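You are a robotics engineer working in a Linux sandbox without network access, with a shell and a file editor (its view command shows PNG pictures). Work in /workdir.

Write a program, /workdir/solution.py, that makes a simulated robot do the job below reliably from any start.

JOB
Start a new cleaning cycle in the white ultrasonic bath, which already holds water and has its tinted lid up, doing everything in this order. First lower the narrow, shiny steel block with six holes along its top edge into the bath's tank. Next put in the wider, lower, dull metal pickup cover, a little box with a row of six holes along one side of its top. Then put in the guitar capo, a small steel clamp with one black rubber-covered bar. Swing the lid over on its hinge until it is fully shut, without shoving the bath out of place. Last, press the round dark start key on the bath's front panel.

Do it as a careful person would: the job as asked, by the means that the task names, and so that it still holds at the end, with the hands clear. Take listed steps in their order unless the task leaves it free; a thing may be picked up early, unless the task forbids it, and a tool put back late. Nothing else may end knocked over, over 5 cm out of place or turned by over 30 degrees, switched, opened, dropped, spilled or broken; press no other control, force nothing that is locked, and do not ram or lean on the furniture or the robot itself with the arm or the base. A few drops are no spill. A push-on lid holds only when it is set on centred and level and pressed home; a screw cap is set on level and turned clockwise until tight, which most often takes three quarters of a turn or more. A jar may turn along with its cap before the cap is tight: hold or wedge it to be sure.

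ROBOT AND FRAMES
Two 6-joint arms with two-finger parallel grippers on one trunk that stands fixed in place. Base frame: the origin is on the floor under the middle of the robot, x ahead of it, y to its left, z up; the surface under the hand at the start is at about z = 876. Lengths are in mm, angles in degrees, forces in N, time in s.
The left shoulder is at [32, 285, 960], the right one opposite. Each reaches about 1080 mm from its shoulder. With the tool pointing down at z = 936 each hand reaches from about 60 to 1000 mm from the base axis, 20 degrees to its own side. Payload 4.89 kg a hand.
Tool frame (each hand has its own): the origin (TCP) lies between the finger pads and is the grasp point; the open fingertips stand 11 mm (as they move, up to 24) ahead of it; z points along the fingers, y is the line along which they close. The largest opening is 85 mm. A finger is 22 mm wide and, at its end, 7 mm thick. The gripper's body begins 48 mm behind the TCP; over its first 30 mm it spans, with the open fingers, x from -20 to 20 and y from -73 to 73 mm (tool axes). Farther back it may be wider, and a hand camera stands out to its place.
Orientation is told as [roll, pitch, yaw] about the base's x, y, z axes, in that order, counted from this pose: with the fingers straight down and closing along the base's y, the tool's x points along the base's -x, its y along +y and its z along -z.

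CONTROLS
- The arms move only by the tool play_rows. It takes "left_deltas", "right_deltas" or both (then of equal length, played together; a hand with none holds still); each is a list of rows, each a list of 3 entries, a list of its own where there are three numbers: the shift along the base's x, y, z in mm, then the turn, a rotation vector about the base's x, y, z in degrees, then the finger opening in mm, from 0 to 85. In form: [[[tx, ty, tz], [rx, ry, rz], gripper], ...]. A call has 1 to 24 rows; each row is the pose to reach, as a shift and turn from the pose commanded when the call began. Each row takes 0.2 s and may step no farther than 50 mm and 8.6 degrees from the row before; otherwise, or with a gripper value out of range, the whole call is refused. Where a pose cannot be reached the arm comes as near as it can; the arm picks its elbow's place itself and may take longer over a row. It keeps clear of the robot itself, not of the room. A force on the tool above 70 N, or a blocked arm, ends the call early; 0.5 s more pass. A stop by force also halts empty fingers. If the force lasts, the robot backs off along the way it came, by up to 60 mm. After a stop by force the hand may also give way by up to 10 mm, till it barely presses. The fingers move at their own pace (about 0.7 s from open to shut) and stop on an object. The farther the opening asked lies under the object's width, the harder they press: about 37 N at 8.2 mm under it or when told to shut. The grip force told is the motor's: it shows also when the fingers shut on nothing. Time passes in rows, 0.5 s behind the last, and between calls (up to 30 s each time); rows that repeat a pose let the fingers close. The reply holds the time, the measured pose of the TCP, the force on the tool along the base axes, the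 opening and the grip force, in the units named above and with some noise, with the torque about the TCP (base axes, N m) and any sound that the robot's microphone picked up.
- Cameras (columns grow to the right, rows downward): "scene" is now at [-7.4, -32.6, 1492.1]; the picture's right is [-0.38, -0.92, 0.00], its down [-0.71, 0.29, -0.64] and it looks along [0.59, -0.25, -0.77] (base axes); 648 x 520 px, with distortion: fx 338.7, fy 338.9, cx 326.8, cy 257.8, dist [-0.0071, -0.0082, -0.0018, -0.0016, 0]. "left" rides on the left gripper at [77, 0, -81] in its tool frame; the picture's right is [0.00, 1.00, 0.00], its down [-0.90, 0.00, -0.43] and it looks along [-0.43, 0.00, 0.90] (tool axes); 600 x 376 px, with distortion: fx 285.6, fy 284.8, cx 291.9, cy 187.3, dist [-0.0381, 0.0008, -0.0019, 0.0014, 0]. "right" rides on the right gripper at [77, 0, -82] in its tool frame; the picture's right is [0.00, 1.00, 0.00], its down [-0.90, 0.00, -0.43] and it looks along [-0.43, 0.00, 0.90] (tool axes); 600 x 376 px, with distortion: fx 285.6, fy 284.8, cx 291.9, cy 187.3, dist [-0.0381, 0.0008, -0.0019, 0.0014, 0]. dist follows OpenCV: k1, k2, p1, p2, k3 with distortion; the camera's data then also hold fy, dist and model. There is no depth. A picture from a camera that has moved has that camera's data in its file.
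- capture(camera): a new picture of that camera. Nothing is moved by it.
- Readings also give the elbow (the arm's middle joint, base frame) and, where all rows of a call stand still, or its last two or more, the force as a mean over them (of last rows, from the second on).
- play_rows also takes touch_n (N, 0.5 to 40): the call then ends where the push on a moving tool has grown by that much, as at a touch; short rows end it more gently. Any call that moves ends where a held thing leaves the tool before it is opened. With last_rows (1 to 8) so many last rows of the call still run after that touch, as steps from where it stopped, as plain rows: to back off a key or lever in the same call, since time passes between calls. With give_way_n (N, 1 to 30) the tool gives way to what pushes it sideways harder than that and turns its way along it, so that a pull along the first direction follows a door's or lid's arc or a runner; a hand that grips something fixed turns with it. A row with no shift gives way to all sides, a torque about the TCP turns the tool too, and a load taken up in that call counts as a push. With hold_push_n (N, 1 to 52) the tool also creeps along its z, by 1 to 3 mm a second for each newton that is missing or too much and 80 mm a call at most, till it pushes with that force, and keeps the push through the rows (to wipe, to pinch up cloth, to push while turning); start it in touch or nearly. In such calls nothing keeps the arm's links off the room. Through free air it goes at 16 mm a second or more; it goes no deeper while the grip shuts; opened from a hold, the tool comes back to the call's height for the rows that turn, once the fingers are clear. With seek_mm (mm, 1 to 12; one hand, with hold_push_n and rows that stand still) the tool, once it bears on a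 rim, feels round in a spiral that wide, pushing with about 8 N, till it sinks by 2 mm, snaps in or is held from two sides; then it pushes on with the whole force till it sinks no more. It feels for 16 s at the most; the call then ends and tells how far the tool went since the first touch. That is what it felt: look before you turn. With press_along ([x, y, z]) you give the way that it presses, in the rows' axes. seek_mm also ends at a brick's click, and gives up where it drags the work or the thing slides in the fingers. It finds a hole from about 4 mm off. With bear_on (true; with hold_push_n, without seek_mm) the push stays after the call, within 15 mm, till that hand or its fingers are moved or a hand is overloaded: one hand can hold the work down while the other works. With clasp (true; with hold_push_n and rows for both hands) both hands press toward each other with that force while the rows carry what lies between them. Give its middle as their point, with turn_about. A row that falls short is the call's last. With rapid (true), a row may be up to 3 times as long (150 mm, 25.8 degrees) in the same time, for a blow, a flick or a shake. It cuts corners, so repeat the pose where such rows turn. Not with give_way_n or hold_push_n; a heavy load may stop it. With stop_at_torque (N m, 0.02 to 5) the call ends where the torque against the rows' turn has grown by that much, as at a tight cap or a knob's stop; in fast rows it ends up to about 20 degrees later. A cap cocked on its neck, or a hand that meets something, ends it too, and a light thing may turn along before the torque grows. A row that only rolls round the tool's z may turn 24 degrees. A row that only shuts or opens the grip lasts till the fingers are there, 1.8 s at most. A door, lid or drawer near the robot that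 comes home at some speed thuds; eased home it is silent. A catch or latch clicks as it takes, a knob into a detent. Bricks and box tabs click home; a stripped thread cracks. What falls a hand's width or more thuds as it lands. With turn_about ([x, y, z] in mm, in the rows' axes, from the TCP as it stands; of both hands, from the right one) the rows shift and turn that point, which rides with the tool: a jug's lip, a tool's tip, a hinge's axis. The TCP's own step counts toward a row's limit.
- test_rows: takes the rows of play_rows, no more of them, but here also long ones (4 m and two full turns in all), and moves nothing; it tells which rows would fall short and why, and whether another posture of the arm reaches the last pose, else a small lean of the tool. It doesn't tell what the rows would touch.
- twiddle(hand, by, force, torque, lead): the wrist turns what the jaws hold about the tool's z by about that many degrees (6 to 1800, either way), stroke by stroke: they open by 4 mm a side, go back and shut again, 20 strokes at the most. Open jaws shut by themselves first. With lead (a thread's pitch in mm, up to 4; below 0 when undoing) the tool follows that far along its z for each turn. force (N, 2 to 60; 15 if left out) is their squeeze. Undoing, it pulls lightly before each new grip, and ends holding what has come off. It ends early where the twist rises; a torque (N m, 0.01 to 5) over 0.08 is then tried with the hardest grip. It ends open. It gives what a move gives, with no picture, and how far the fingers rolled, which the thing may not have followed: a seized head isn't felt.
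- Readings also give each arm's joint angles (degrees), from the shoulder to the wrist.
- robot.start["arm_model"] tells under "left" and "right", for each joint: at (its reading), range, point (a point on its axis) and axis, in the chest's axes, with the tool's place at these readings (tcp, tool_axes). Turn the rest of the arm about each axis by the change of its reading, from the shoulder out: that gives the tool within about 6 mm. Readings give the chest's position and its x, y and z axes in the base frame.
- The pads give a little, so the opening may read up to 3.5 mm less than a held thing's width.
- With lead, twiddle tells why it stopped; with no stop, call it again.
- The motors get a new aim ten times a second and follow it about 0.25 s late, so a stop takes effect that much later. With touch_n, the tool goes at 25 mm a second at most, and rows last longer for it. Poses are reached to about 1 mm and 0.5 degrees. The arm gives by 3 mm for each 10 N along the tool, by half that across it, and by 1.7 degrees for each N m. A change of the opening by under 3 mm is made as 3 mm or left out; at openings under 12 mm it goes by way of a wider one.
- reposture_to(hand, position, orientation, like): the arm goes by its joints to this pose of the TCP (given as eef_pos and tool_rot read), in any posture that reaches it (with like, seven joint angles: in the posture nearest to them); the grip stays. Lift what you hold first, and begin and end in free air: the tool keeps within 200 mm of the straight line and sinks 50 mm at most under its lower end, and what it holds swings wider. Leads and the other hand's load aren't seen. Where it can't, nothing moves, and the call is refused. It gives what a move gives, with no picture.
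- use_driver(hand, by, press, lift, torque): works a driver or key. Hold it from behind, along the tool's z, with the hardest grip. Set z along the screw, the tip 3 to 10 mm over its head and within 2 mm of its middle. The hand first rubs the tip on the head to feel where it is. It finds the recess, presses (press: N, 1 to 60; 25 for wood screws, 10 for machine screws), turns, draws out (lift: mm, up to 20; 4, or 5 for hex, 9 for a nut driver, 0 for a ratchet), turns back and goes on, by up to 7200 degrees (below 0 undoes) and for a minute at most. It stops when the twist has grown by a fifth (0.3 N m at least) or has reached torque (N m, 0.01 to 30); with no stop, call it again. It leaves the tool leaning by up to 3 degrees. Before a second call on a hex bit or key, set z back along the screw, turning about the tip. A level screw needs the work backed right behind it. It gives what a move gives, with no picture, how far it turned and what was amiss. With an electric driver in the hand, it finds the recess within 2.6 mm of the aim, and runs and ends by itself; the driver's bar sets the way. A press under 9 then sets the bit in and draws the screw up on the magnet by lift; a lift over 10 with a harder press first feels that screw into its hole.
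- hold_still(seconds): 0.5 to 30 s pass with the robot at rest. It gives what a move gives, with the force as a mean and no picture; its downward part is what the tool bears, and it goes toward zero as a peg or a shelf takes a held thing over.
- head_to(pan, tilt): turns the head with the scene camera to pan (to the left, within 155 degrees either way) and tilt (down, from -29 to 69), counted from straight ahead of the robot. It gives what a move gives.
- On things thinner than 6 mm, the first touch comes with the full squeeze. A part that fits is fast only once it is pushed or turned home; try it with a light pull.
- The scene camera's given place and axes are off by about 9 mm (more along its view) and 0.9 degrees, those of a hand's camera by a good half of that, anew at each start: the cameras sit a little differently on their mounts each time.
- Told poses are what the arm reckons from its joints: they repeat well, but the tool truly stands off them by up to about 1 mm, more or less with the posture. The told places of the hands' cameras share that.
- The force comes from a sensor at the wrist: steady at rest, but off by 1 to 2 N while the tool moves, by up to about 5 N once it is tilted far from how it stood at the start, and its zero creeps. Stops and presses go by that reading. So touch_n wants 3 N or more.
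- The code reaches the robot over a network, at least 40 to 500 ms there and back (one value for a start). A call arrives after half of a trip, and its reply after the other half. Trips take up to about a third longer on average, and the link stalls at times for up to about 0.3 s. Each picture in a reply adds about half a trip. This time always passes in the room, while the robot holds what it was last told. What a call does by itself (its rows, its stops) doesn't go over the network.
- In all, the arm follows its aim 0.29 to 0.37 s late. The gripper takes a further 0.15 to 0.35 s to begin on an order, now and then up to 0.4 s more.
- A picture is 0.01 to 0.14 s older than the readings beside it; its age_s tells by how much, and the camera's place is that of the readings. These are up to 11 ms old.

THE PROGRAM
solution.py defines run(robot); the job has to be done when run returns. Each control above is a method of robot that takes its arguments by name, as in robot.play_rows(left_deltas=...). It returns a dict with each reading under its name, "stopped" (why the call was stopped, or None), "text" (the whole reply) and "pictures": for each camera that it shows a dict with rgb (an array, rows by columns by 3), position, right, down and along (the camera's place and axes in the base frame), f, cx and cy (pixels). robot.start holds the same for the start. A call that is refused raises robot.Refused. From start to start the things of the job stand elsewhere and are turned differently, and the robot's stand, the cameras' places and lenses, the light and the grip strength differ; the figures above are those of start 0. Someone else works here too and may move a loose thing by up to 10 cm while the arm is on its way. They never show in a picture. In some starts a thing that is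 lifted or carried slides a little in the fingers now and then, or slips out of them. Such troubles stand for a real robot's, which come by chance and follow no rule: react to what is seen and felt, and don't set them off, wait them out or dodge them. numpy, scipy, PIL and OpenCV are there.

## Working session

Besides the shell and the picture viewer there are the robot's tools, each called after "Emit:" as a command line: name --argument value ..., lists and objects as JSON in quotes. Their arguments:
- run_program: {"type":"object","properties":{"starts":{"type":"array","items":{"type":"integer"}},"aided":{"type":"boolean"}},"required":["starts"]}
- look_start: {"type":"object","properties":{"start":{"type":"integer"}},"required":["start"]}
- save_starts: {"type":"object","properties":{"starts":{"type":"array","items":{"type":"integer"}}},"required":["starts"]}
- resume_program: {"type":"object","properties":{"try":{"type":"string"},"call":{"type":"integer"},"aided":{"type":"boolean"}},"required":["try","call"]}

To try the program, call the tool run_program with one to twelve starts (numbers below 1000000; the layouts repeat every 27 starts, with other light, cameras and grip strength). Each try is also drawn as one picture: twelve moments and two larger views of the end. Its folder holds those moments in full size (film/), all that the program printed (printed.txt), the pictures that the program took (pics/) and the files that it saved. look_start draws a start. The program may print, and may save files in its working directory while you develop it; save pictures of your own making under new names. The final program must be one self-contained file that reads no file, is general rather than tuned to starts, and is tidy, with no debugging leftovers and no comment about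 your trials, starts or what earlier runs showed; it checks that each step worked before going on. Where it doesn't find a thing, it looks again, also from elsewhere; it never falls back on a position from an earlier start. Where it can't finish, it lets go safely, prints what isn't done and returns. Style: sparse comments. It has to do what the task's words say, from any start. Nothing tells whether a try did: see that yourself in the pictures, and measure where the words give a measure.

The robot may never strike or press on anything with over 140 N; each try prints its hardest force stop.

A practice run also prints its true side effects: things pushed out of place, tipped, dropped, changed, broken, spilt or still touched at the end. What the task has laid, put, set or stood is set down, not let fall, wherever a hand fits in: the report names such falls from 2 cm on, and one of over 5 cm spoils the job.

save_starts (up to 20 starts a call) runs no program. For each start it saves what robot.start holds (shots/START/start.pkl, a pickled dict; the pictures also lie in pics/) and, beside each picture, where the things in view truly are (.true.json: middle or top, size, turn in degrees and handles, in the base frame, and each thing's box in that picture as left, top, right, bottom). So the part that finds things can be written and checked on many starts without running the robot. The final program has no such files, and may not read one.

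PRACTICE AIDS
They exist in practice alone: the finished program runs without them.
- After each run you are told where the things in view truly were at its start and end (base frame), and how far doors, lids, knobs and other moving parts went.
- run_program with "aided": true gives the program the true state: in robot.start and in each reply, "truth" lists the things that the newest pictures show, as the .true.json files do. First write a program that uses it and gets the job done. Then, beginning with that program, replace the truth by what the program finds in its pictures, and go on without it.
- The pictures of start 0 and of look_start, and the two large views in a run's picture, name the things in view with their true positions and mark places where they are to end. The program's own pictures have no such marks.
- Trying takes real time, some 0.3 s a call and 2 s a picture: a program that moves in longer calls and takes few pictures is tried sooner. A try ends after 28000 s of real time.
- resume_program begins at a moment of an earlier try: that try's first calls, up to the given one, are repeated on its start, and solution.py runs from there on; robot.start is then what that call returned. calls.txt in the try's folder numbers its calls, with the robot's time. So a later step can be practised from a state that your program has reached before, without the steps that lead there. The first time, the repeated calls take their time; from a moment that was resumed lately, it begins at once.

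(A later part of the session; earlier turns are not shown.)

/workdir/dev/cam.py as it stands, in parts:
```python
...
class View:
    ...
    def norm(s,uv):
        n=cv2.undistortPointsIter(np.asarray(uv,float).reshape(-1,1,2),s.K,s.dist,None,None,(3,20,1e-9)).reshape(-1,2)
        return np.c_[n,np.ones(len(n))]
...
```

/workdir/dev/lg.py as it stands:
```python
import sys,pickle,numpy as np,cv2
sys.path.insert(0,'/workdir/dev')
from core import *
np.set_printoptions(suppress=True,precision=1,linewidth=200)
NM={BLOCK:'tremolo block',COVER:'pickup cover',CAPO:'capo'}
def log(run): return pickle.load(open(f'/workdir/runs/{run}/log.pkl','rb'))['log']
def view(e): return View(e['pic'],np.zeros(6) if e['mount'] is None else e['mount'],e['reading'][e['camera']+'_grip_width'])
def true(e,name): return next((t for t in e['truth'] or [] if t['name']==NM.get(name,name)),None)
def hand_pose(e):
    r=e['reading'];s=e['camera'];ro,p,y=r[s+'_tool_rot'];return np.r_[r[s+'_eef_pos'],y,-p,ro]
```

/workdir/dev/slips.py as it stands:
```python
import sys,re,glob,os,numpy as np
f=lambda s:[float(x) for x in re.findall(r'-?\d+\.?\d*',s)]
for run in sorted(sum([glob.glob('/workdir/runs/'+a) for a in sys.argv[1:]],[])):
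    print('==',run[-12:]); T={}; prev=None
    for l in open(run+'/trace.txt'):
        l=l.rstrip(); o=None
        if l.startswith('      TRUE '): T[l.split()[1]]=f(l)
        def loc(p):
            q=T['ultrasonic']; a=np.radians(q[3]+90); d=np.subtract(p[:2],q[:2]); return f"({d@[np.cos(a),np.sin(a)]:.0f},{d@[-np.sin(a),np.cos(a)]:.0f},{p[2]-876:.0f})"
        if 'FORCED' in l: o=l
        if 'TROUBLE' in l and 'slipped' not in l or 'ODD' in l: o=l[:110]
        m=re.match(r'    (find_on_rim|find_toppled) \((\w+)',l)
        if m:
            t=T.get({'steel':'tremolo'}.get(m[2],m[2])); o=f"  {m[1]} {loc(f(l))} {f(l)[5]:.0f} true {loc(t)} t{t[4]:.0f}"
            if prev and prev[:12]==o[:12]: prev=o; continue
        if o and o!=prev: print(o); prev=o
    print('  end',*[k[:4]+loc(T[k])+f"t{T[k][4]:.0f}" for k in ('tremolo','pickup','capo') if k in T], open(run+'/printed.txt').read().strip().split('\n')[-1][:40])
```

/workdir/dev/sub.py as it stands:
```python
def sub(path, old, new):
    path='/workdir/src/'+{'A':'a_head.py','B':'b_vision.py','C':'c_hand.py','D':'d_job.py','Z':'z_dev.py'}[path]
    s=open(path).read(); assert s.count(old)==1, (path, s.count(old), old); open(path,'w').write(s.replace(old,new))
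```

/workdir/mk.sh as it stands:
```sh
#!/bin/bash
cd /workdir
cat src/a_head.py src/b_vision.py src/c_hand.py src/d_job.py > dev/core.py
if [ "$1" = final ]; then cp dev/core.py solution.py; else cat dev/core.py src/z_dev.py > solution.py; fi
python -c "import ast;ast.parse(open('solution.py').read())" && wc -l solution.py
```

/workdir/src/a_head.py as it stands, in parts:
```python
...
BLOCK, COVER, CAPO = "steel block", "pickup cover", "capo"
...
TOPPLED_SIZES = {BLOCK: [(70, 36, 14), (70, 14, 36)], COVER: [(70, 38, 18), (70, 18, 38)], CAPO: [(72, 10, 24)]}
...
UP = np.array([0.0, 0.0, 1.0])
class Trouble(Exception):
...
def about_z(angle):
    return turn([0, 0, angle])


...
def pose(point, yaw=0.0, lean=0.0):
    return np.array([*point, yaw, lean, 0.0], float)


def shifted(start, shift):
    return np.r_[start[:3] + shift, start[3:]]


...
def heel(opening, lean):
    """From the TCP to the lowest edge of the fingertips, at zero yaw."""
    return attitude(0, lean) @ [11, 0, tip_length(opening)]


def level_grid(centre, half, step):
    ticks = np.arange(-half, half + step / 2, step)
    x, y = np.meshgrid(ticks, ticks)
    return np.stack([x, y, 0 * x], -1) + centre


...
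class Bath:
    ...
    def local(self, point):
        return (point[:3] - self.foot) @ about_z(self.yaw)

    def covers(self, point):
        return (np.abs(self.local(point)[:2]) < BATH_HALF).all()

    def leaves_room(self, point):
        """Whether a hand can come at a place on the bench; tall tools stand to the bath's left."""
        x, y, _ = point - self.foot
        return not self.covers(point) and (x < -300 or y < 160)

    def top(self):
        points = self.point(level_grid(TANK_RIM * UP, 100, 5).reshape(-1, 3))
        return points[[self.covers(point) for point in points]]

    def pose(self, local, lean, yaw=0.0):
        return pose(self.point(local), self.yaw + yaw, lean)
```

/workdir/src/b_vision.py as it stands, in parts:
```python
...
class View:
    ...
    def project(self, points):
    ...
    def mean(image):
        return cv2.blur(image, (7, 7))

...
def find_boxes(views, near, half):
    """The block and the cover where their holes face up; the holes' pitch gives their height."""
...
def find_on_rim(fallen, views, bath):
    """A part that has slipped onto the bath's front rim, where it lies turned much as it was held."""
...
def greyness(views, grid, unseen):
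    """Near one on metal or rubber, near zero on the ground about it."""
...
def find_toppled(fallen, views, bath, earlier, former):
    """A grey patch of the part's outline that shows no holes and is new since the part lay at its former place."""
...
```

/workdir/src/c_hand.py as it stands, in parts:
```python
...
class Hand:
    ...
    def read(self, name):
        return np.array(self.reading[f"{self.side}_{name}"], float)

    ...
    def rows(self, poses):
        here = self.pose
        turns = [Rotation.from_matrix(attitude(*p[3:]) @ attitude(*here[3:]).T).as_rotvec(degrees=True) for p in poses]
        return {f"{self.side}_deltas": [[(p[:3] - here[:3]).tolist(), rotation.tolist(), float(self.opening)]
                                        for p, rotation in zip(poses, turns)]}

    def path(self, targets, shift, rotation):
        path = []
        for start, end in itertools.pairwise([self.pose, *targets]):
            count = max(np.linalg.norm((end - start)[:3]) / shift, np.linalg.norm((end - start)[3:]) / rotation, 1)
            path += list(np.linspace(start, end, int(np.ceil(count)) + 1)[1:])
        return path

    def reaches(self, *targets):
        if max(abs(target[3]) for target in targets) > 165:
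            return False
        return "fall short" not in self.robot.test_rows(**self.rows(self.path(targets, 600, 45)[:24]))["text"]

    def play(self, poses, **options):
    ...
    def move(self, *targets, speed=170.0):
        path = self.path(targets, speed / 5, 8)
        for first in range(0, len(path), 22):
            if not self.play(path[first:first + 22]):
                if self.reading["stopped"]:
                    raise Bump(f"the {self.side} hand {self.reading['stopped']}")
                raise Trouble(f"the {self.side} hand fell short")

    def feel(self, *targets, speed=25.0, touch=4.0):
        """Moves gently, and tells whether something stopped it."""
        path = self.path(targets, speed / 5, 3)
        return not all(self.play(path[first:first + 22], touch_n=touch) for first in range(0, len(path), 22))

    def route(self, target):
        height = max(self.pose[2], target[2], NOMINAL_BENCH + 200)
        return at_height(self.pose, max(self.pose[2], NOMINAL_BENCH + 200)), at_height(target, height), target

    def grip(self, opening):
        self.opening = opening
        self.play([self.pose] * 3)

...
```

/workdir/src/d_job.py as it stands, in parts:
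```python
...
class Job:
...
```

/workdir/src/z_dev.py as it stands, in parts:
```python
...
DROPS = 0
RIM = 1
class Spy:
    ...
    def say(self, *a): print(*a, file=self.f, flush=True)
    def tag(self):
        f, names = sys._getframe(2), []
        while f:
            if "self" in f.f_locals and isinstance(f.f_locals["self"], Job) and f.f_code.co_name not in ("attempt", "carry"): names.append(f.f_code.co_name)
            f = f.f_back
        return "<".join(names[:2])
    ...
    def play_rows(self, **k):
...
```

Emit:
run_program --starts '[535,540,542,543,544,545]' --aided true

```text
start 535: the program ran to its end; ended at 494 s after 323 calls; force stops 0; side effects: none; picture: runs/034_start535/film.png
truly, at the start (base frame, mm): tremolo block middle [235.0, 366.0, 894.0], turned 111.0 degrees; ultrasonic bath middle [910.0, 390.0, 929.0], turned -90.0 degrees; pickup cover middle [293.0, 178.0, 885.0], turned -179.0 degrees; capo middle [401.0, -499.0, 885.0], turned -34.0 degrees; bath lid middle [962.0, 390.0, 1052.0], turned to 75.0 degrees (shut 0.0, open 100.0); start key middle [842.0, 340.0, 902.0], slid to -0.0 (shut 0.0, open 2.0); guitar neck middle [580.0, 93.0, 891.0], turned 90.0 degrees; press lever middle [734.0, 668.0, 1142.0], turned to -0.0 degrees (shut 0.0, open 110.0); fourth tuning key middle [527.0, 370.0, 886.0], turned to -0.0 degrees (shut 0.0, open 360.0); oiling tin middle [540.0, 500.0, 882.0], turned -90.0 degrees; fifth tuning key middle [527.0, 334.0, 886.0], turned to -0.0 degrees (shut 0.0, open 360.0); press ram middle [670.0, 700.0, 1012.0], slid to 0.0 (shut 0.0, open 24.0); sixth tuning key middle [527.0, 298.0, 886.0], turned to -0.0 degrees (shut 0.0, open 360.0); felt rubbing block middle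 [520.0, -310.0, 891.0], turned -10.0 degrees
truly, at the end (base frame, mm): tremolo block middle [914.0, 440.0, 943.0], turned 0.0 degrees; ultrasonic bath middle [910.0, 390.0, 929.0], turned -90.0 degrees; bath lid middle [908.0, 390.0, 986.0], turned to -0.0 degrees (shut 0.0, open 100.0); start key middle [842.0, 340.0, 902.0], slid to -0.0 (shut 0.0, open 2.0); press lever middle [734.0, 668.0, 1142.0], turned to -0.0 degrees (shut 0.0, open 110.0); oiling tin middle [540.0, 500.0, 882.0], turned -90.0 degrees; guitar body middle [373.0, -764.0, 907.0], turned -90.0 degrees; press ram middle [670.0, 700.0, 1012.0], slid to 0.0 (shut 0.0, open 24.0); black wire middle [457.0, -817.0, 929.0]; brown wire middle [452.0, -835.0, 933.0]; earbud middle [600.0, -605.0, 886.0], turned -90.0 degrees; truss rod wrench middle [613.0, -496.0, 885.0], turned 177.0 degrees; vape pen middle [661.0, -520.0, 931.0], turned -85.0 degrees; fourth tuning key middle [527.0, 370.0, 886.0], turned to -0.0 degrees (shut 0.0, open 360.0); guitar pick middle [604.0, -627.0, 880.0], turned -90.0 degrees
truly, parts that move: bath lid turns from 0 (shut) to 100 (open) degrees: 75 at the start, -0 to 75 on the way, -0 at the end; start key slides from 0 (shut) to 2 (open) mm: -0 at the start, -0 to 1.5 on the way, -0 at the end; press lever turns from 0 (shut) to 110 (open) degrees: -0 at the start, -0 to -0 on the way, -0 at the end; fourth tuning key turns from 0 (shut) to 360 (open) degrees: -0 at the start, -0 to -0 on the way, -0 at the end; fifth tuning key turns from 0 (shut) to 360 (open) degrees: -0 at the start, -0 to -0 on the way, -0 at the end; press ram slides from 0 (shut) to 24 (open) mm: 0 at the start, 0 to 0 on the way, 0 at the end; sixth tuning key turns from 0 (shut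) to 360 (open) degrees: -0 at the start, -0 to -0 on the way, -0 at the end; capo jaw turns from 10 (shut) to -8 (open) degrees: -0 at the start, -0.1 to -0 on the way, -0.1 at the end
Trouble: the steel block slipped out of the fingers.
Trouble: the steel block slipped out of the fingers.
Trouble: the pickup cover slipped out of the fingers.
Trouble: the capo slipped out of the fingers.
Done.

start 540: the program ran to its end; ended at 1246 s after 908 calls; force stops 0; side effects: trem block was dropped, not set down; tremolo block was let fall 8 cm into its place; picture: runs/034_start540/film.png
truly, at the start (base frame, mm): tremolo block middle [361.0, 127.0, 894.0], turned -58.0 degrees; ultrasonic bath middle [960.0, 90.0, 929.0], turned -90.0 degrees; pickup cover middle [513.0, -59.0, 885.0], turned -120.0 degrees; capo middle [472.0, -778.0, 885.0], turned 54.0 degrees; bath lid middle [1012.0, 90.0, 1052.0], turned to 75.0 degrees (shut 0.0, open 100.0); start key middle [892.0, 40.0, 902.0], slid to -0.0 (shut 0.0, open 2.0); oiling tin middle [590.0, 200.0, 882.0], turned -90.0 degrees; fourth tuning key middle [577.0, 70.0, 886.0], turned to -0.0 degrees (shut 0.0, open 360.0); fifth tuning key middle [577.0, 34.0, 886.0], turned to -0.0 degrees (shut 0.0, open 360.0); press lever middle [784.0, 368.0, 1142.0], turned to -0.0 degrees (shut 0.0, open 110.0); guitar neck middle [630.0, -207.0, 891.0], turned 90.0 degrees; sixth tuning key middle [577.0, -2.0, 886.0], turned to -0.0 degrees (shut 0.0, open 360.0); press ram middle [720.0, 400.0, 1012.0], slid to 0.0 (shut 0.0, open 24.0); third tuning key middle [683.0, 70.0, 886.0], turned to 0.0 degrees (shut 0.0, open 360.0); second tuning key middle [683.0, 34.0, 886.0], turned to 0.0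 degrees (shut 0.0, open 360.0)
truly, at the end (base frame, mm): tremolo block middle [718.0, 62.0, 883.0], turned 173.0 degrees; ultrasonic bath middle [960.0, 90.0, 929.0], turned -90.0 degrees; pickup cover middle [513.0, -59.0, 885.0], turned -120.0 degrees; capo middle [472.0, -778.0, 885.0], turned 54.0 degrees; bath lid middle [1012.0, 90.0, 1052.0], turned to 75.0 degrees (shut 0.0, open 100.0); start key middle [892.0, 40.0, 902.0], slid to -0.0 (shut 0.0, open 2.0); felt rubbing block middle [570.0, -610.0, 891.0], turned -10.0 degrees; capo jaw middle [468.0, -782.0, 885.0], turned to -0.0 degrees (shut 10.0, open -8.0)
truly, parts that move: bath lid turns from 0 (shut) to 100 (open) degrees: 75 at the start, 75 to 75 on the way, 75 at the end; start key slides from 0 (shut) to 2 (open) mm: -0 at the start, -0 to -0 on the way, -0 at the end; fourth tuning key turns from 0 (shut) to 360 (open) degrees: -0 at the start, -0 to -0 on the way, -0 at the end; fifth tuning key turns from 0 (shut) to 360 (open) degrees: -0 at the start, -0 to -0 on the way, -0 at the end; press lever turns from 0 (shut) to 110 (open) degrees: -0 at the start, -0 to -0 on the way, -0 at the end; sixth tuning key turns from 0 (shut) to 360 (open) degrees: -0 at the start, -0 to -0 on the way, -0 at the end; press ram slides from 0 (shut) to 24 (open) mm: 0 at the start, 0 to 0 on the way, 0 at the end; third tuning key turns from 0 (shut) to 360 (open) degrees: 0 at the start, 0 to 0 on the way, 0 at the end
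Trouble: the steel block slipped out of the fingers.
Trouble: the steel block is not to be seen.
Trouble: the steel block is not to be seen.
Trouble: the steel block is not to be seen.
Trouble: the steel block is not to be seen.
Trouble: the steel block is not to be seen.
Trouble: the steel block is not to be seen.
Trouble: the steel block is not to be seen.
Trouble: the steel block is not to be seen.
Trouble: the steel block is not to be seen.
Not done: putting in the steel block, putting in the pickup cover, putting in the capo, shutting the lid, pressing the start key.

start 542: the program ran to its end; ended at 1881 s after 989 calls; force stops 0; side effects: trem block was dropped, not set down; tremolo block was let fall 10 cm into its place; picture: runs/034_start542/film.png
truly, at the start (base frame, mm): tremolo block middle [361.0, -90.0, 894.0], turned -90.0 degrees; ultrasonic bath middle [966.0, 65.0, 929.0], turned -102.0 degrees; pickup cover middle [373.0, 253.0, 885.0], turned 94.0 degrees; capo middle [567.0, -721.0, 885.0], turned 173.0 degrees; bath lid middle [1016.0, 54.0, 1052.0], turned to 74.0 degrees (shut 0.0, open 100.0); start key middle [889.0, 31.0, 902.0], slid to -0.0 (shut 0.0, open 2.0); fourth tuning key middle [527.0, 70.0, 886.0], turned to -0.0 degrees (shut 0.0, open 360.0); fifth tuning key middle [527.0, 34.0, 886.0], turned to -0.0 degrees (shut 0.0, open 360.0); oiling tin middle [540.0, 200.0, 882.0], turned -90.0 degrees; sixth tuning key middle [527.0, -2.0, 886.0], turned to -0.0 degrees (shut 0.0, open 360.0)
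truly, at the end (base frame, mm): tremolo block middle [859.0, 158.0, 883.0], turned 91.0 degrees; ultrasonic bath middle [966.0, 65.0, 929.0], turned -102.0 degrees; pickup cover middle [373.0, 253.0, 885.0], turned 94.0 degrees; capo middle [567.0, -721.0, 885.0], turned 173.0 degrees; bath lid middle [1016.0, 54.0, 1052.0], turned to 74.0 degrees (shut 0.0, open 100.0); start key middle [889.0, 31.0, 902.0], slid to -0.0 (shut 0.0, open 2.0); felt rubbing block middle [520.0, -610.0, 891.0], turned -10.0 degrees; press ram middle [670.0, 400.0, 1012.0], slid to 0.0 (shut 0.0, open 24.0); press lever middle [734.0, 368.0, 1142.0], turned to -0.0 degrees (shut 0.0, open 110.0); capo jaw middle [573.0, -723.0, 885.0], turned to -0.0 degrees (shut 10.0, open -8.0)
truly, parts that move: bath lid turns from 0 (shut) to 100 (open) degrees: 74 at the start, 74 to 74 on the way, 74 at the end; start key slides from 0 (shut) to 2 (open) mm: -0 at the start, -0 to -0 on the way, -0 at the end; fourth tuning key turns from 0 (shut) to 360 (open) degrees: -0 at the start, -0 to -0 on the way, -0 at the end; fifth tuning key turns from 0 (shut) to 360 (open) degrees: -0 at the start, -0 to -0 on the way, -0 at the end; sixth tuning key turns from 0 (shut) to 360 (open) degrees: -0 at the start, -0 to -0 on the way, -0 at the end; capo jaw turns from 10 (shut) to -8 (open) degrees: -0 at the start, -0 to -0 on the way, -0 at the end; third tuning key turns from 0 (shut) to 360 (open) degrees: 0 at the start, 0 to 0 on the way, 0 at the end; second tuning key turns from 0 (shut) to 360 (open) degrees: 0 at the start, 0 to 0 on the way, 0 at the end
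Trouble: the steel block slipped out of the fingers.
Trouble: no way to take the steel block.
Trouble: no way to take the steel block.
Trouble: no way to take the steel block.
Trouble: no way to take the steel block.
Trouble: no way to take the steel block.
Trouble: no way to take the steel block.
Trouble: no way to take the steel block.
Trouble: no way to take the steel block.
Trouble: no way to take the steel block.
Not done: putting in the steel block, putting in the pickup cover, putting in the capo, shutting the lid, pressing the start key.

start 543: the program ran to its end; ended at 1797 s after 987 calls; force stops 0; side effects: pickup cover was dropped, not set down; pickup cover was let fall 9 cm into its place; picture: runs/034_start543/film.png
truly, at the start (base frame, mm): tremolo block middle [331.0, -140.0, 894.0], turned 40.0 degrees; ultrasonic bath middle [910.0, 90.0, 929.0], turned -90.0 degrees; pickup cover middle [308.0, -28.0, 885.0], turned 48.0 degrees; capo middle [624.0, -843.0, 885.0], turned -90.0 degrees; bath lid middle [962.0, 90.0, 1052.0], turned to 75.0 degrees (shut 0.0, open 100.0); start key middle [842.0, 40.0, 902.0], slid to -0.0 (shut 0.0, open 2.0); fourth tuning key middle [527.0, 70.0, 886.0], turned to -0.0 degrees (shut 0.0, open 360.0); fifth tuning key middle [527.0, 34.0, 886.0], turned to -0.0 degrees (shut 0.0, open 360.0); oiling tin middle [540.0, 200.0, 882.0], turned -90.0 degrees; sixth tuning key middle [527.0, -2.0, 886.0], turned to -0.0 degrees (shut 0.0, open 360.0); guitar neck middle [580.0, -207.0, 891.0], turned 90.0 degrees; third tuning key middle [633.0, 70.0, 886.0], turned to 0.0 degrees (shut 0.0, open 360.0)
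truly, at the end (base frame, mm): ultrasonic bath middle [910.0, 90.0, 929.0], turned -90.0 degrees; pickup cover middle [805.0, 19.0, 885.0], turned -84.0 degrees; capo middle [624.0, -843.0, 885.0], turned -90.0 degrees; bath lid middle [962.0, 90.0, 1052.0], turned to 74.7 degrees (shut 0.0, open 100.0); start key middle [842.0, 40.0, 902.0], slid to -0.0 (shut 0.0, open 2.0); felt rubbing block middle [520.0, -610.0, 891.0], turned -10.0 degrees; press ram middle [670.0, 400.0, 1012.0], slid to 0.0 (shut 0.0, open 24.0); press lever middle [734.0, 368.0, 1142.0], turned to -0.0 degrees (shut 0.0, open 110.0)
truly, parts that move: bath lid turns from 0 (shut) to 100 (open) degrees: 75 at the start, 74.7 to 75 on the way, 74.7 at the end; start key slides from 0 (shut) to 2 (open) mm: -0 at the start, -0 to -0 on the way, -0 at the end; fourth tuning key turns from 0 (shut) to 360 (open) degrees: -0 at the start, -0 to -0 on the way, 0 at the end; fifth tuning key turns from 0 (shut) to 360 (open) degrees: -0 at the start, -0 to -0 on the way, 0 at the end; sixth tuning key turns from 0 (shut) to 360 (open) degrees: -0 at the start, -0 to -0 on the way, 0 at the end; third tuning key turns from 0 (shut) to 360 (open) degrees: 0 at the start, -108.9 to 0 on the way, -108.9 at the end; second tuning key turns from 0 (shut) to 360 (open) degrees: 0 at the start, 0 to 0 on the way, -0 at the end; first tuning key turns from 0 (shut) to 360 (open) degrees: 0 at the start, 0 to 0 on the way, -0 at the end
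Trouble: the steel block slipped out of the fingers.
Trouble: the pickup cover slipped out of the fingers.
Trouble: no way to take the pickup cover.
Trouble: no way to take the pickup cover.
Trouble: no way to take the pickup cover.
Trouble: no way to take the pickup cover.
Trouble: no way to take the pickup cover.
Trouble: no way to take the pickup cover.
Trouble: no way to take the pickup cover.
Trouble: no way to take the pickup cover.
Trouble: no way to take the pickup cover.
Not done: putting in the pickup cover, putting in the capo, shutting the lid, pressing the start key.

start 544: the program ran to its end; ended at 1223 s after 936 calls; force stops 0; side effects: pickup cover was dropped, not set down; pickup cover was let fall 8 cm into its place; picture: runs/034_start544/film.png
truly, at the start (base frame, mm): tremolo block middle [361.0, -147.0, 894.0], turned 11.0 degrees; ultrasonic bath middle [910.0, 140.0, 929.0], turned -90.0 degrees; pickup cover middle [449.0, 237.0, 885.0], turned 58.0 degrees; capo middle [617.0, -660.0, 885.0], turned 91.0 degrees; bath lid middle [962.0, 140.0, 1052.0], turned to 75.0 degrees (shut 0.0, open 100.0); start key middle [842.0, 90.0, 902.0], slid to -0.0 (shut 0.0, open 2.0); press lever middle [734.0, 418.0, 1142.0], turned to -0.0 degrees (shut 0.0, open 110.0); press ram middle [670.0, 450.0, 1012.0], slid to 0.0 (shut 0.0, open 24.0); oiling tin middle [540.0, 250.0, 882.0], turned -90.0 degrees; fourth tuning key middle [527.0, 120.0, 886.0], turned to -0.0 degrees (shut 0.0, open 360.0); fret middle [680.0, 300.0, 900.0], slid to 0.0 (shut 0.0, open 2.0); fretting test block middle [680.0, 300.0, 888.0], turned -90.0 degrees; fifth tuning key middle [527.0, 84.0, 886.0], turned to -0.0 degrees (shut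 0.0, open 360.0); third tuning key middle [633.0, 120.0, 886.0], turned to 0.0 degrees (shut 0.0, open 360.0); sixth tuning key middle [527.0, 48.0, 886.0], turned to -0.0 degrees (shut 0.0, open 360.0); second tuning key middle [633.0, 84.0, 886.0], turned to 0.0 degrees (shut 0.0, open 360.0)
truly, at the end (base frame, mm): ultrasonic bath middle [910.0, 141.0, 929.0], turned -90.0 degrees; pickup cover middle [754.0, 206.0, 911.0], turned -148.0 degrees; capo middle [617.0, -660.0, 885.0], turned 91.0 degrees; bath lid middle [962.0, 141.0, 1052.0], turned to 74.3 degrees (shut 0.0, open 100.0); start key middle [842.0, 91.0, 902.0], slid to -0.0 (shut 0.0, open 2.0); felt rubbing block middle [520.0, -560.0, 891.0], turned -10.0 degrees; press ram middle [670.0, 450.0, 1012.0], slid to 0.0 (shut 0.0, open 24.0); press lever middle [734.0, 418.0, 1142.0], turned to -0.0 degrees (shut 0.0, open 110.0)
truly, parts that move: bath lid turns from 0 (shut) to 100 (open) degrees: 75 at the start, 74.3 to 75 on the way, 74.3 at the end; start key slides from 0 (shut) to 2 (open) mm: -0 at the start, -0 to -0 on the way, -0 at the end; press lever turns from 0 (shut) to 110 (open) degrees: -0 at the start, -0 to -0 on the way, -0 at the end; press ram slides from 0 (shut) to 24 (open) mm: 0 at the start, 0 to 0 on the way, 0 at the end; fourth tuning key turns from 0 (shut) to 360 (open) degrees: -0 at the start, -0 to -0 on the way, -0 at the end; fret slides from 0 (shut) to 2 (open) mm: 0 at the start, 0 to 0 on the way, 0 at the end; fifth tuning key turns from 0 (shut) to 360 (open) degrees: -0 at the start, -0 to -0 on the way, -0 at the end; third tuning key turns from 0 (shut) to 360 (open) degrees: 0 at the start, 0 to 0 on the way, 0 at the end
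Trouble: the steel block slipped out of the fingers.
Trouble: the pickup cover slipped out of the fingers.
Trouble: no way to take the pickup cover.
Trouble: no way to take the pickup cover.
Trouble: no way to take the pickup cover.
Trouble: no way to take the pickup cover.
Trouble: no way to take the pickup cover.
Trouble: no way to take the pickup cover.
Trouble: no way to take the pickup cover.
Trouble: no way to take the pickup cover.
Trouble: no way to take the pickup cover.
Not done: putting in the pickup cover, putting in the capo, shutting the lid, pressing the start key.

start 545: the program ran to its end; ended at 597 s after 346 calls; force stops 0; side effects: none; picture: runs/034_start545/film.png
truly, at the start (base frame, mm): tremolo block middle [359.0, 9.0, 894.0], turned -122.0 degrees; ultrasonic bath middle [910.0, 90.0, 929.0], turned -90.0 degrees; pickup cover middle [263.0, -49.0, 885.0], turned -108.0 degrees; capo middle [480.0, -726.0, 885.0], turned -120.0 degrees; bath lid middle [962.0, 90.0, 1052.0], turned to 75.0 degrees (shut 0.0, open 100.0); start key middle [842.0, 40.0, 902.0], slid to -0.0 (shut 0.0, open 2.0)
truly, at the end (base frame, mm): tremolo block middle [914.0, 140.0, 943.0], turned 0.0 degrees; ultrasonic bath middle [911.0, 90.0, 929.0], turned -90.0 degrees; bath lid middle [909.0, 90.0, 986.0], turned to -0.0 degrees (shut 0.0, open 100.0); start key middle [843.0, 40.0, 902.0], slid to -0.0 (shut 0.0, open 2.0); felt rubbing block middle [520.0, -610.0, 891.0], turned -10.0 degrees; press ram middle [670.0, 400.0, 1012.0], slid to 0.0 (shut 0.0, open 24.0); press lever middle [734.0, 368.0, 1142.0], turned to -0.0 degrees (shut 0.0, open 110.0)
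truly, parts that move: bath lid turns from 0 (shut) to 100 (open) degrees: 75 at the start, -0 to 75 on the way, -0 at the end; start key slides from 0 (shut) to 2 (open) mm: -0 at the start, -0 to 1.5 on the way, -0 at the end; capo jaw turns from 10 (shut) to -8 (open) degrees: -0 at the start, -0 to 0.1 on the way, 0 at the end; fourth tuning key turns from 0 (shut) to 360 (open) degrees: -0 at the start, -0 to -0 on the way, -0 at the end; fifth tuning key turns from 0 (shut) to 360 (open) degrees: -0 at the start, -0 to -0 on the way, -0 at the end; sixth tuning key turns from 0 (shut) to 360 (open) degrees: -0 at the start, -0 to -0 on the way, -0 at the end; third tuning key turns from 0 (shut) to 360 (open) degrees: 0 at the start, 0 to 0 on the way, 0 at the end; second tuning key turns from 0 (shut) to 360 (open) degrees: 0 at the start, 0 to 0 on the way, 0 at the end
Trouble: the steel block slipped out of the fingers.
Trouble: the steel block slipped out of the fingers.
Trouble: the pickup cover slipped out of the fingers.
Trouble: the capo slipped out of the fingers.
Done.
```

```bash
cd /workdir && python dev/slips.py '034*'
```

```text
== 034_start535
FORCED RIM DROP steel block -53.9
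  find_on_rim (-57,31,105) 14 true (-53,32,123) t3
FORCED RIM DROP pickup cover -62.8
  find_on_rim (-61,-7,105) 38 true (-62,-8,113) t4
FORCED RIM DROP capo -61.5
  end trem(4,50,67)t0 pick(-1,-48,58)t0 capo(3,9,54)t0 Done.
== 034_start540
FORCED RIM DROP steel block -59.9
  find_toppled (-240,-26,0) 36 true (-242,-28,7) t90
!!! TROUBLE the steel block is not to be seen
  find_toppled (-240,-28,0) 36 true (-242,-28,7) t90
!!! TROUBLE the steel block is not to be seen
  find_toppled (-240,-28,0) 36 true (-242,-28,7) t90
  find_on_rim (-65,28,105) 36 true (-242,-28,7) t90
!!! TROUBLE the steel block is not to be seen
  find_on_rim (-66,18,105) 36 true (-242,-28,7) t90
!!! TROUBLE the steel block is not to be seen
  find_on_rim (-65,2,105) 36 true (-242,-28,7) t90
!!! TROUBLE the steel block is not to be seen
  find_toppled (-240,-28,0) 36 true (-242,-28,7) t90
!!! TROUBLE the steel block is not to be seen
  find_toppled (-240,-28,0) 36 true (-242,-28,7) t90
!!! TROUBLE the steel block is not to be seen
  end trem(-242,-28,7)t90 pick(-447,-149,9)t0 capo(-488,-868,9)t0 Not done: putting in the steel block, pu
== 034_start542
FORCED RIM DROP steel block -58.5
  find_toppled (-125,69,-1) 36 true (-124,69,7) t90
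!!! TROUBLE no way to take the steel block
  find_toppled (-125,69,-1) 36 true (-124,69,7) t90
!!! TROUBLE no way to take the steel block
  find_toppled (-125,69,-1) 36 true (-124,69,7) t90
!!! TROUBLE no way to take the steel block
  find_toppled (-125,69,-1) 36 true (-124,69,7) t90
!!! TROUBLE no way to take the steel block
  find_toppled (-125,69,-1) 36 true (-124,69,7) t90
!!! TROUBLE no way to take the steel block
  find_toppled (-125,69,-1) 36 true (-124,69,7) t90
!!! TROUBLE no way to take the steel block
  find_toppled (-125,69,-1) 36 true (-124,69,7) t90
!!! TROUBLE no way to take the steel block
  find_toppled (-125,69,-1) 36 true (-124,69,7) t90
  find_on_rim (-68,6,104) 14 true (-124,69,7) t90
!!! TROUBLE no way to take the steel block
  find_toppled (-125,69,-1) 36 true (-124,69,7) t90
!!! TROUBLE no way to take the steel block
  end trem(-124,69,7)t90 pick(-619,61,9)t0 capo(-227,-852,9)t0 Not done: putting in the steel block, pu
== 034_start543
FORCED RIM DROP steel block -59.3
  find_toppled (-234,10,-1) 36 true (-238,12,7) t90
FORCED RIM DROP pickup cover -62.3
!!! TROUBLE no way to take the pickup cover
  end trem(1,42,56)t90 pick(-105,-71,9)t0 capo(-286,-933,9)t0 Not done: putting in the pickup cover, p
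== 034_start544
FORCED RIM DROP steel block -54.7
  find_on_rim (-58,11,105) 36 true (-57,10,112) t90
FORCED RIM DROP pickup cover -60.2
  find_toppled (-131,64,-0) 18 true (-156,65,35) t90
  find_on_rim (-58,15,105) 38 true (-156,65,35) t90
  find_toppled (-133,74,-0) 18 true (-156,65,35) t90
!!! TROUBLE no way to take the pickup cover
  find_toppled (-127,64,-0) 18 true (-156,65,35) t90
  find_on_rim (-58,15,105) 38 true (-156,65,35) t90
  find_toppled (-133,74,-0) 18 true (-156,65,35) t90
!!! TROUBLE no way to take the pickup cover
  find_toppled (-138,74,-0) 18 true (-156,65,35) t90
!!! TROUBLE no way to take the pickup cover
  find_toppled (-129,82,-0) 18 true (-156,65,35) t90
  find_on_rim (-58,15,105) 38 true (-156,65,35) t90
  find_toppled (-133,74,-0) 18 true (-156,65,35) t90
!!! TROUBLE no way to take the pickup cover
  find_toppled (-131,70,-0) 18 true (-156,65,35) t90
  find_on_rim (-60,16,105) 38 true (-156,65,35) t90
  find_toppled (-129,68,-0) 18 true (-156,65,35) t90
!!! TROUBLE no way to take the pickup cover
  find_on_rim (-57,15,105) 38 true (-156,65,35) t90
  find_toppled (-134,74,-0) 18 true (-156,65,35) t90
!!! TROUBLE no way to take the pickup cover
  find_toppled (-131,86,-0) 18 true (-156,65,35) t90
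  find_on_rim (-59,16,105) 38 true (-156,65,35) t90
  find_toppled (-133,74,-0) 18 true (-156,65,35) t90
!!! TROUBLE no way to take the pickup cover
  find_toppled (-138,80,-0) 18 true (-156,65,35) t90
  find_on_rim (-58,16,105) 38 true (-156,65,35) t90
  find_toppled (-132,70,-0) 18 true (-156,65,35) t90
!!! TROUBLE no way to take the pickup cover
  find_toppled (-132,64,-0) 18 true (-156,65,35) t90
!!! TROUBLE no way to take the pickup cover
  end trem(2,45,56)t90 pick(-156,65,35)t90 capo(-293,-801,9)t0 Not done: putting in the pickup cover, p
== 034_start545
  find_toppled (-508,-30,-1) 36 true (-508,-30,7) t90
FORCED RIM DROP steel block -60.3
FORCED RIM DROP pickup cover -53.8
  find_on_rim (-57,-5,104) 38 true (-57,-7,114) t4
FORCED RIM DROP capo -57.5
  find_on_rim (-58,5,104) 39 true (-59,8,110) t4
  end trem(3,50,67)t180 pick(-1,-48,58)t0 capo(4,12,54)t0 Done.
```

```bash
cd /workdir/dev && python - <<'E'
from lg import *
ims=[]
for run,name,k in (('034_start540',BLOCK,-1),('034_start542',BLOCK,-1),('034_start543',COVER,-1),('034_start544',COVER,-1)):
    L=log(run); idx=[i for i,e in enumerate(L[:-2]) if all(x['tag'].startswith('inspect') and x['camera']=='left' for x in L[i:i+3]) and not L[i-1]['tag'].startswith('inspect')]
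    bath=Bath(**L[-1]['bath'])
    idx=[i for i in idx if true(L[i],name) and np.linalg.norm(hand_pose(L[i])[:2]-true(L[i],name)['centre'][:2])<110]
    i=idx[k]; e=L[i]; im=e['pic']['rgb'].copy(); cv2.circle(im,tuple(int(x) for x in view(e).project(np.array(true(e,name)['centre'],float))),45,(255,0,255),1); ims.append(im); print(run,i,bath.local(hand_pose(e)))
cv2.imwrite('/tmp/a.jpg',np.vstack([np.hstack(ims[:2]),np.hstack(ims[2:])])[...,::-1],[1,88])
E
cd ..; awk '/FORCED/{p=1} p' runs/034_start540/trace.txt | grep -E "pic|find_toppled|TROUBLE" | sed 's/^#[0-9]* pic//' | cut -c1-70 | head -36 | tr '\n' '|'; echo; for s in 542 543; do tail -150 runs/034_start$s/trace.txt | grep -E "room|test plan" | tail -32 | sed 's/    room//' | cut -c1-60 | tr '\n' ' '; echo; done
```

```text
034_start540 270 [-247.1  -49.9  253.7]
034_start542 244 [-188.6   30.3  272.1]
034_start543 263 [-178.3  -95.6  272.2]
034_start544 351 [-143.    42.9  253.3]
!!! TROUBLE the steel block slipped out of the fingers| 16 fell_in<load| 17 fell_in<load| 18 fell_in<load| 19 overview<tank_filled| 20 inspect<fetch| 21 inspect<fetch| 22 inspect<fetch| 23 search<search| 24 search<search| 25 search<search| 26 inspect<fetch| 27 inspect<fetch| 28 inspect<fetch|    find_toppled None| 29 search<search|    find_toppled None| 30 search<search|    find_toppled None| 31 search<search|    find_toppled (steel block [720.41  63.76 876.37] 172.0 (70 36 14) | 32 inspect<fetch| 33 inspect<fetch| 34 inspect<fetch|    find_toppled None| 35 search<search|    find_toppled None| 36 search<search|    find_toppled None| 37 search<search|    find_toppled None| 38 search<search|    find_toppled None| 39 search<search|    find_toppled None| 40 search<search|
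 (4.07 4.07)  (3.99 3.99)  (3.72 3.72)  (3.17 3.17)  (4.07 4.07)  (4.25 4.25)  (3.64 3.64)  (4.1 4.1)  (2.92 2.92)  (3.37 3.37)  (2.74 2.74)  (2.71 2.71)  (2.92 2.92)  (3.1 3.1)  (4.17 4.17)  (4.06 4.06)  (3.8 3.8)  (4.31 4.31)  (4.02 4.02)  (4.03 4.03)  (3.8 3.8)  (4.22 4.22)  (3.7 3.7)  (4.81 4.81)  (3.61 3.86)  (3.34 4.06)  (3.3 3.3)  (2.93 2.93)  (3.61 3.86)  (3.95 4.35)  (4.15 4.64)  (4.07 4.07) 
 (1.82 1.82)  (1.91 1.99)  (1.86 1.86)  (1.57 1.57)  (1.82 1.82)  (0.92 0.92)  (1.58 1.58)  (1.45 1.45)  (1.85 1.99)  (1.29 1.29)  (1.8 2.31)  (1.74 2.32)  (1.85 1.99)  (1.32 1.32)  (1.46 1.46)  (1.05 1.05)  (1.36 1.55)  (1.6 1.68)  (1.3 1.64)  (1.5 1.5)  (1.36 1.55)  (1.64 1.85)  (1.78 1.85)  (1.45 1.46)  (2.46 2.46)  (2.38 2.38)  (2.31 2.31)  (2.43 2.43)  (1.96 1.96)  (2.53 2.53)  (2.14 2.14)  (1.79 1.79) 
```

View /tmp/a.jpg

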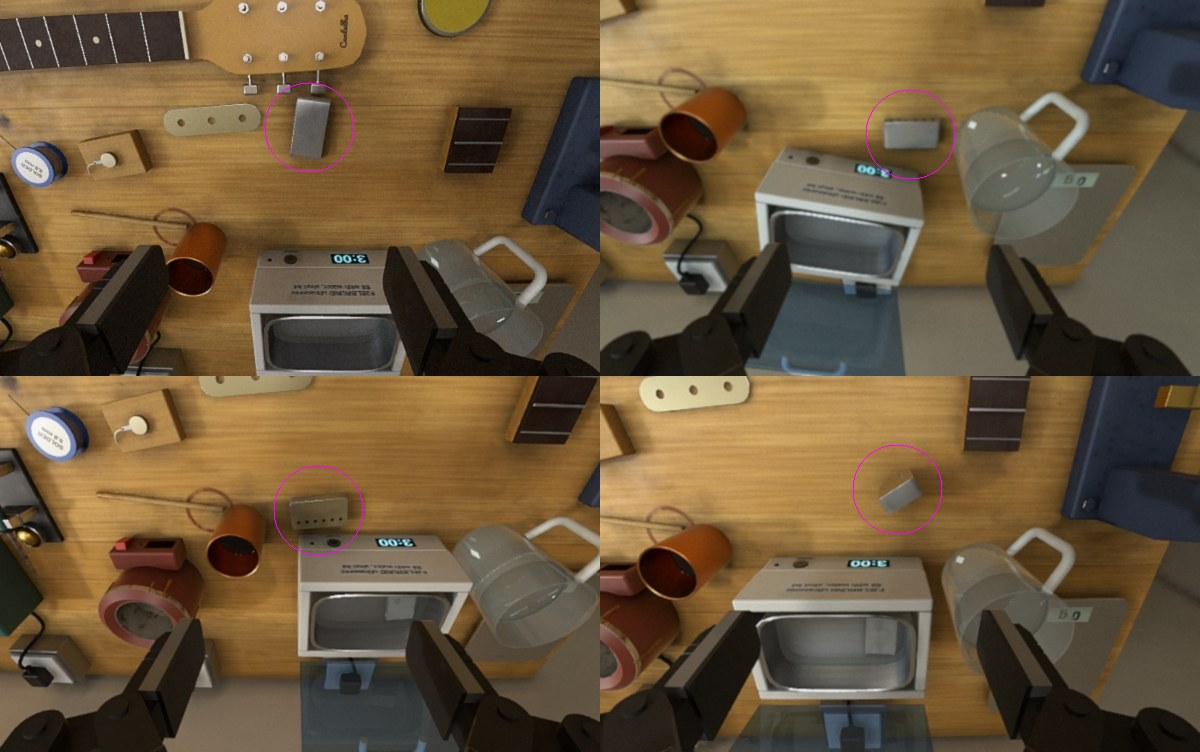

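```bash
cd /workdir/dev && cat > t_top4.py <<'E'
from lg import *
import glob,os,multiprocessing as mp
def cands(name,views,near,earlier,former,bath,modes):
    out={m:[] for m in modes}
    for size in TOPPLED_SIZES[name]:
        grid,(x,y,z)=level_grid(near,220,2.0),np.array(size)/2
        grey=greyness(views,grid+z*UP,0.5); old=greyness(earlier,grid+z*UP,0.0)*(np.linalg.norm(grid-former,axis=2)>50)
        for m in modes:
            new=grey-old*m[1]; ring=np.clip(grey-old*m[0],0,1); scores=[]
            for yaw in range(0,180,4):
                u,v,_=np.moveaxis(level_grid(np.zeros(3),50,2.0)@about_z(yaw),2,0)
                along,across=np.abs(u)<x,np.abs(v)<y
                zones=[(np.abs(s*u-x-6)<4)&across for s in (1,-1)]+[(np.abs(s*v-y-6)<4)&along for s in (1,-1)]
                sides=[cv2.filter2D(ring,-1,zone/zone.sum()) for zone in zones]
                inside=cv2.filter2D(new,-1,(along&across)/(along&across).sum())
                scores.append(inside-(np.max(sides,axis=0)+np.mean(sides,axis=0))/2)
            best=np.max(scores,axis=0)
            for i in zip(*np.nonzero((best==cv2.dilate(best,np.ones((31,31))))&(best>0.15))):
                if bath.leaves_room(grid[i]) and not find_boxes(views,grid[i],45): out[m].append((best[i],grid[i]))
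    return out
MODES=[(0,1),(1,1)]
def one(run):
    try: L=log(run)
    except Exception: return []
    res=[];seen=set()
    lane=[view(e) for e in L if e['tag'].startswith('survey')][:3]; before={}
    for i,e in enumerate(L[:-2]):
        if not(all(x['tag'].startswith('inspect') for x in L[i:i+3]) and not L[i-1]['tag'].startswith('inspect')) or not e['bath']: continue
        bath=Bath(**e['bath']); views=[view(x) for x in L[i:i+3]]
        for name in NM:
            t=true(L[i+1],name)
            if not t: continue
            c=np.array(t['centre'],float); cam=views[0].position
            if np.linalg.norm(c[:2]-cam[:2]-[70,0])>130 or c[2]>e['z']+25 or bath.covers(c): continue
            if t['tilt']<30: before[name]=(views,np.r_[c[:2],e['z']]); continue
            if name==CAPO and t['tilt']>150 or name not in before or (name,*(c//30)) in seen: continue
            seen.add((name,*(c//30)))
            o=cands(name,views,np.r_[min(c[0],bath.foot[0]-220),c[1],e['z']],lane+before[name][0],before[name][1],bath,MODES)
            s=f"{run[-12:]} {name[:5]} {bath.local(c).round()} t{t['tilt']:.0f}"
            for m in MODES:
                tr=[b for b,p in o[m] if np.linalg.norm(p[:2]-c[:2])<12]; fa=[b for b,p in o[m] if np.linalg.norm(p[:2]-c[:2])>45]
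                s+=f" | {max(tr,default=0):.2f} {max(fa,default=0):.2f}"
            res.append(s)
    return res
runs=[os.path.basename(os.path.dirname(p)) for p in sorted(glob.glob('/workdir/runs/0[23]*/trace.txt')) if 'find_toppled' in open(p).read()]
with mp.Pool(os.cpu_count()) as P:
    for r in P.map(one,runs):
        for s in r: print(s)
E
nproc; timeout 560 python t_top4.py
```

```text
2
030_start532 steel [-549.   12.    8.] t90 | 0.90 0.00 | 0.91 0.19
031_start532 steel [-455.   82.    7.] t90 | 0.77 0.22 | 0.82 0.22
033_start535 picku [-218.  -76.   11.] t177 | 0.39 0.30 | 0.60 0.49
033_start540 steel [-283.   38.   18.] t180 | 0.00 0.00 | 0.00 0.29
033_start541 steel [-301.   73.    8.] t90 | 0.71 0.00 | 0.72 0.00
033_start543 steel [-410.   35.    8.] t90 | 0.51 0.25 | 0.64 0.26
033_start543 steel [-484.   91.    8.] t90 | 0.84 0.00 | 0.85 0.15
033_start543 picku [-229.  -54.   10.] t180 | 0.54 0.18 | 0.72 0.43
034_start540 steel [-243.  -26.    7.] t90 | 0.41 0.00 | 0.59 0.43
034_start542 steel [-123.   69.    8.] t90 | 0.88 0.00 | 0.89 0.35
034_start543 steel [-240.   12.    8.] t90 | 0.56 0.18 | 0.64 0.42
034_start545 steel [-507.  -32.    8.] t90 | 0.91 0.00 | 0.91 0.00
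034_start545 steel [-141.  -61.   19.] t180 | 0.00 0.26 | 0.00 0.56
034_start545 steel [-519.  -92.   19.] t180 | 0.00 0.00 | 0.00 0.16
```

```bash
cd /workdir/dev && python - <<'E'
from sub import sub
sub('B','''def find_toppled(fallen, views, bath, earlier, former):''','''def find_toppled(fallen, views, bath, least, earlier, former):''')
sub('B','''& (best > 0.5))):''','''& (best > least))):''')
sub('D','''self.before_grasp, self.dropped, self.toppled = {}, {}, set()''','''self.before_grasp, self.dropped, self.toppled = {}, {}, {}''')
sub('D','''        if not part and name == self.at_tank and name in self.dropped:
            part = find_on_rim(self.dropped[name], views, self.bath)
        if not part and name in self.toppled:
            earlier, former = self.before_grasp[name]
            part = find_toppled(self.dropped[name], views, self.bath, self.lane_views + earlier, former)
''','''        fallen = None if part else self.dropped.get(name)
        if fallen and len(views) > 1 and (np.abs(self.bath.local(self.seen[name])[:2] + [56, 0]) < [50, 70]).all():
            part = find_on_rim(fallen, views, self.bath)
        if fallen and not part and name in self.toppled:
            earlier, former = self.before_grasp[name]
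            part = find_toppled(fallen, views, self.bath, self.toppled[name], self.lane_views + earlier, former)
''')
sub('D','''                return self.toppled.add(name)
''','''                self.toppled[name] = GOOD_LIKENESS
                return
''')
sub('D','''                return
        raise Trouble(f"the {name} is not to be seen")
''','''                return
        if name in self.toppled:
            self.toppled[name] = FAIR_LIKENESS
        raise Trouble(f"the {name} is not to be seen")
''')
sub('D','''TANK_ENDS = {BLOCK: 1, COVER: -1, CAPO: 0}
''','''TANK_ENDS = {BLOCK: 1, COVER: -1, CAPO: 0}
GOOD_LIKENESS, FAIR_LIKENESS = 0.5, 0.35
''')
sub('D','''    def fetch(self, name, lean):
''','''    def drag_clear(self, hand, part, clutter):
        """Draws a part that leaves no room for a grip to a freer place, with the shut fingertips on its top."""
        shifts = level_grid(np.zeros(3), 70, 10).reshape(-1, 3)
        ways = part.foot + 8 * UP + np.linspace(0 * shifts, shifts, 8)
        room = np.minimum(clutter.tree.query(ways, k=[10])[0][..., 0], 100)
        free = (room.min(0) > room[0] - 4) & (ways[-1, :, 0] > 280)
        shift = shifts[np.argmax(free * (room[-1] - 0.15 * np.linalg.norm(shifts, axis=1)))]
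        for yaw, lean in itertools.product((0, -30, 30), (16, 24, 32, 40)) if free.any() and shift.any() else ():
            start = pose(part.foot + part.size[2] * UP - about_z(yaw) @ heel(0, lean), yaw, lean)
            above, end = shifted(start, 40 * UP), shifted(start, shift)
            if clutter.room(start, 0)[0] > 8 and hand.reaches(*hand.route(start), end):
                hand.grip(0)
                hand.move(*hand.route(above))
                if hand.feel(shifted(start, -part.size[2] * UP), speed=15):
                    hand.play(hand.path([shifted(hand.pose, shift)], 5, 8), hold_push_n=9, press_along=[0, 0, -1])
                    self.dropped[part.name] = part
                    self.seen[part.name] = part.foot + shift
                hand.move(shifted(hand.pose, 50 * UP), speed=60)
                return True
        return False

    def fetch(self, name, lean):
''')
sub('D','''        for _ in range(8):
            if name not in self.seen:''','''        for count in range(8):
            if name not in self.seen:''')
sub('D','''                hand = None
            else:
                hand = self.helper''','''                hand = None
            elif (name in self.dropped or count > 1) and self.drag_clear(hand, part, clutter):
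                hand = None
            else:
                hand = self.helper''')
sub('Z','RIM = 1\n','RIM = 0\nNEAR = 1\n')
sub('Z','''        if RIM and hand.held''','''        if NEAR and hand.held and JOB.at_tank == hand.held.part.name and "touch_n" not in k and self.tag() == "lower<load" and self.drops.get(hand.held.part.name, 0) < NEAR and len(rows) > 6:
            held = hand.held; self.drops[held.part.name] = self.drops.get(held.part.name, 0) + 1
            yaw = self.rng.choice([0, 0, 60, -60, 85]); x = self.rng.uniform(-125, -106) + 18 * abs(np.sin(np.radians(yaw))); y = self.rng.uniform(-70, 55)
            goal = JOB.bath.pose(np.array([x, y, 120]) - about_z(yaw) @ held.offset, held.lean if yaw == 0 else 5, yaw)
            rr = hand.rows(hand.path([goal, goal, goal], 20, 8))[s + "_deltas"]
            rr += [[rr[-1][0], rr[-1][1], held.width + 22]] * 4
            r = self.r.play_rows(**{s + "_deltas": rr}); self.n += 1; self.say("FORCED NEAR DROP", held.part.name, round(x), round(y), yaw)
            k = {s + "_deltas": [[[0, 0, 0], [0, 0, 0], 0]] * 4}
        if RIM and hand.held''')
sub('Z','''("plan", "free_spot", "least_lean")''','''("plan", "free_spot", "least_lean", "drag_clear")''')
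sub('Z','''    except Trouble:
        if DROPS: raise SystemExit("lost " + name)
        raise
''','''    except Trouble:
        SPY.lost = getattr(SPY, "lost", 0) + 1
        if (DROPS or RIM or NEAR) and SPY.lost > 1: raise SystemExit("lost " + name)
        raise
real_fetch = Job.fetch
def fetch(self, name, lean):
    try: return real_fetch(self, name, lean)
    except Trouble as e:
        if (DROPS or RIM or NEAR) and "no way" in str(e): raise SystemExit("no way " + name)
        raise
Job.fetch = fetch
''')
E
cd .. && ./mk.sh && awk 'length>120{print FILENAME": "FNR}' src/[a-d]*.py
python - <<'E'
s=open('/workdir/dev/slips.py').read()
s=s.replace("        if 'FORCED' in l: o=l\n","        if 'FORCED' in l: o=l; nm={'steel':'tremolo'}.get(l.split()[3],l.split()[3])\n        if l.startswith('    drag_clear') or l.startswith('    plan (') and 'nm' in dir() and nm: t=T[nm]; o=f\"  {l.split()[0]} {l.split()[1] if 'drag' in l else ''} true {loc(t)} y{t[3]:.0f} t{t[4]:.0f}\"\n        if l.startswith('    plan None') and nm: t=T[nm]; o=f\"  noplan true {loc(t)} y{t[3]:.0f} t{t[4]:.0f}\"\n        if l.startswith('    changed_share') and float(l.split()[1])>0.055: nm=None\n").replace("T={}; prev=None","T={}; prev=nm=None").replace("if l.startswith('    drag_clear') or l.startswith('    plan (') and 'nm' in dir() and nm:","if nm and (l.startswith('    drag_clear') or l.startswith('    plan (')):")
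open('/workdir/dev/slips.py','w').write(s)
E
```

```text
1354 solution.py
```

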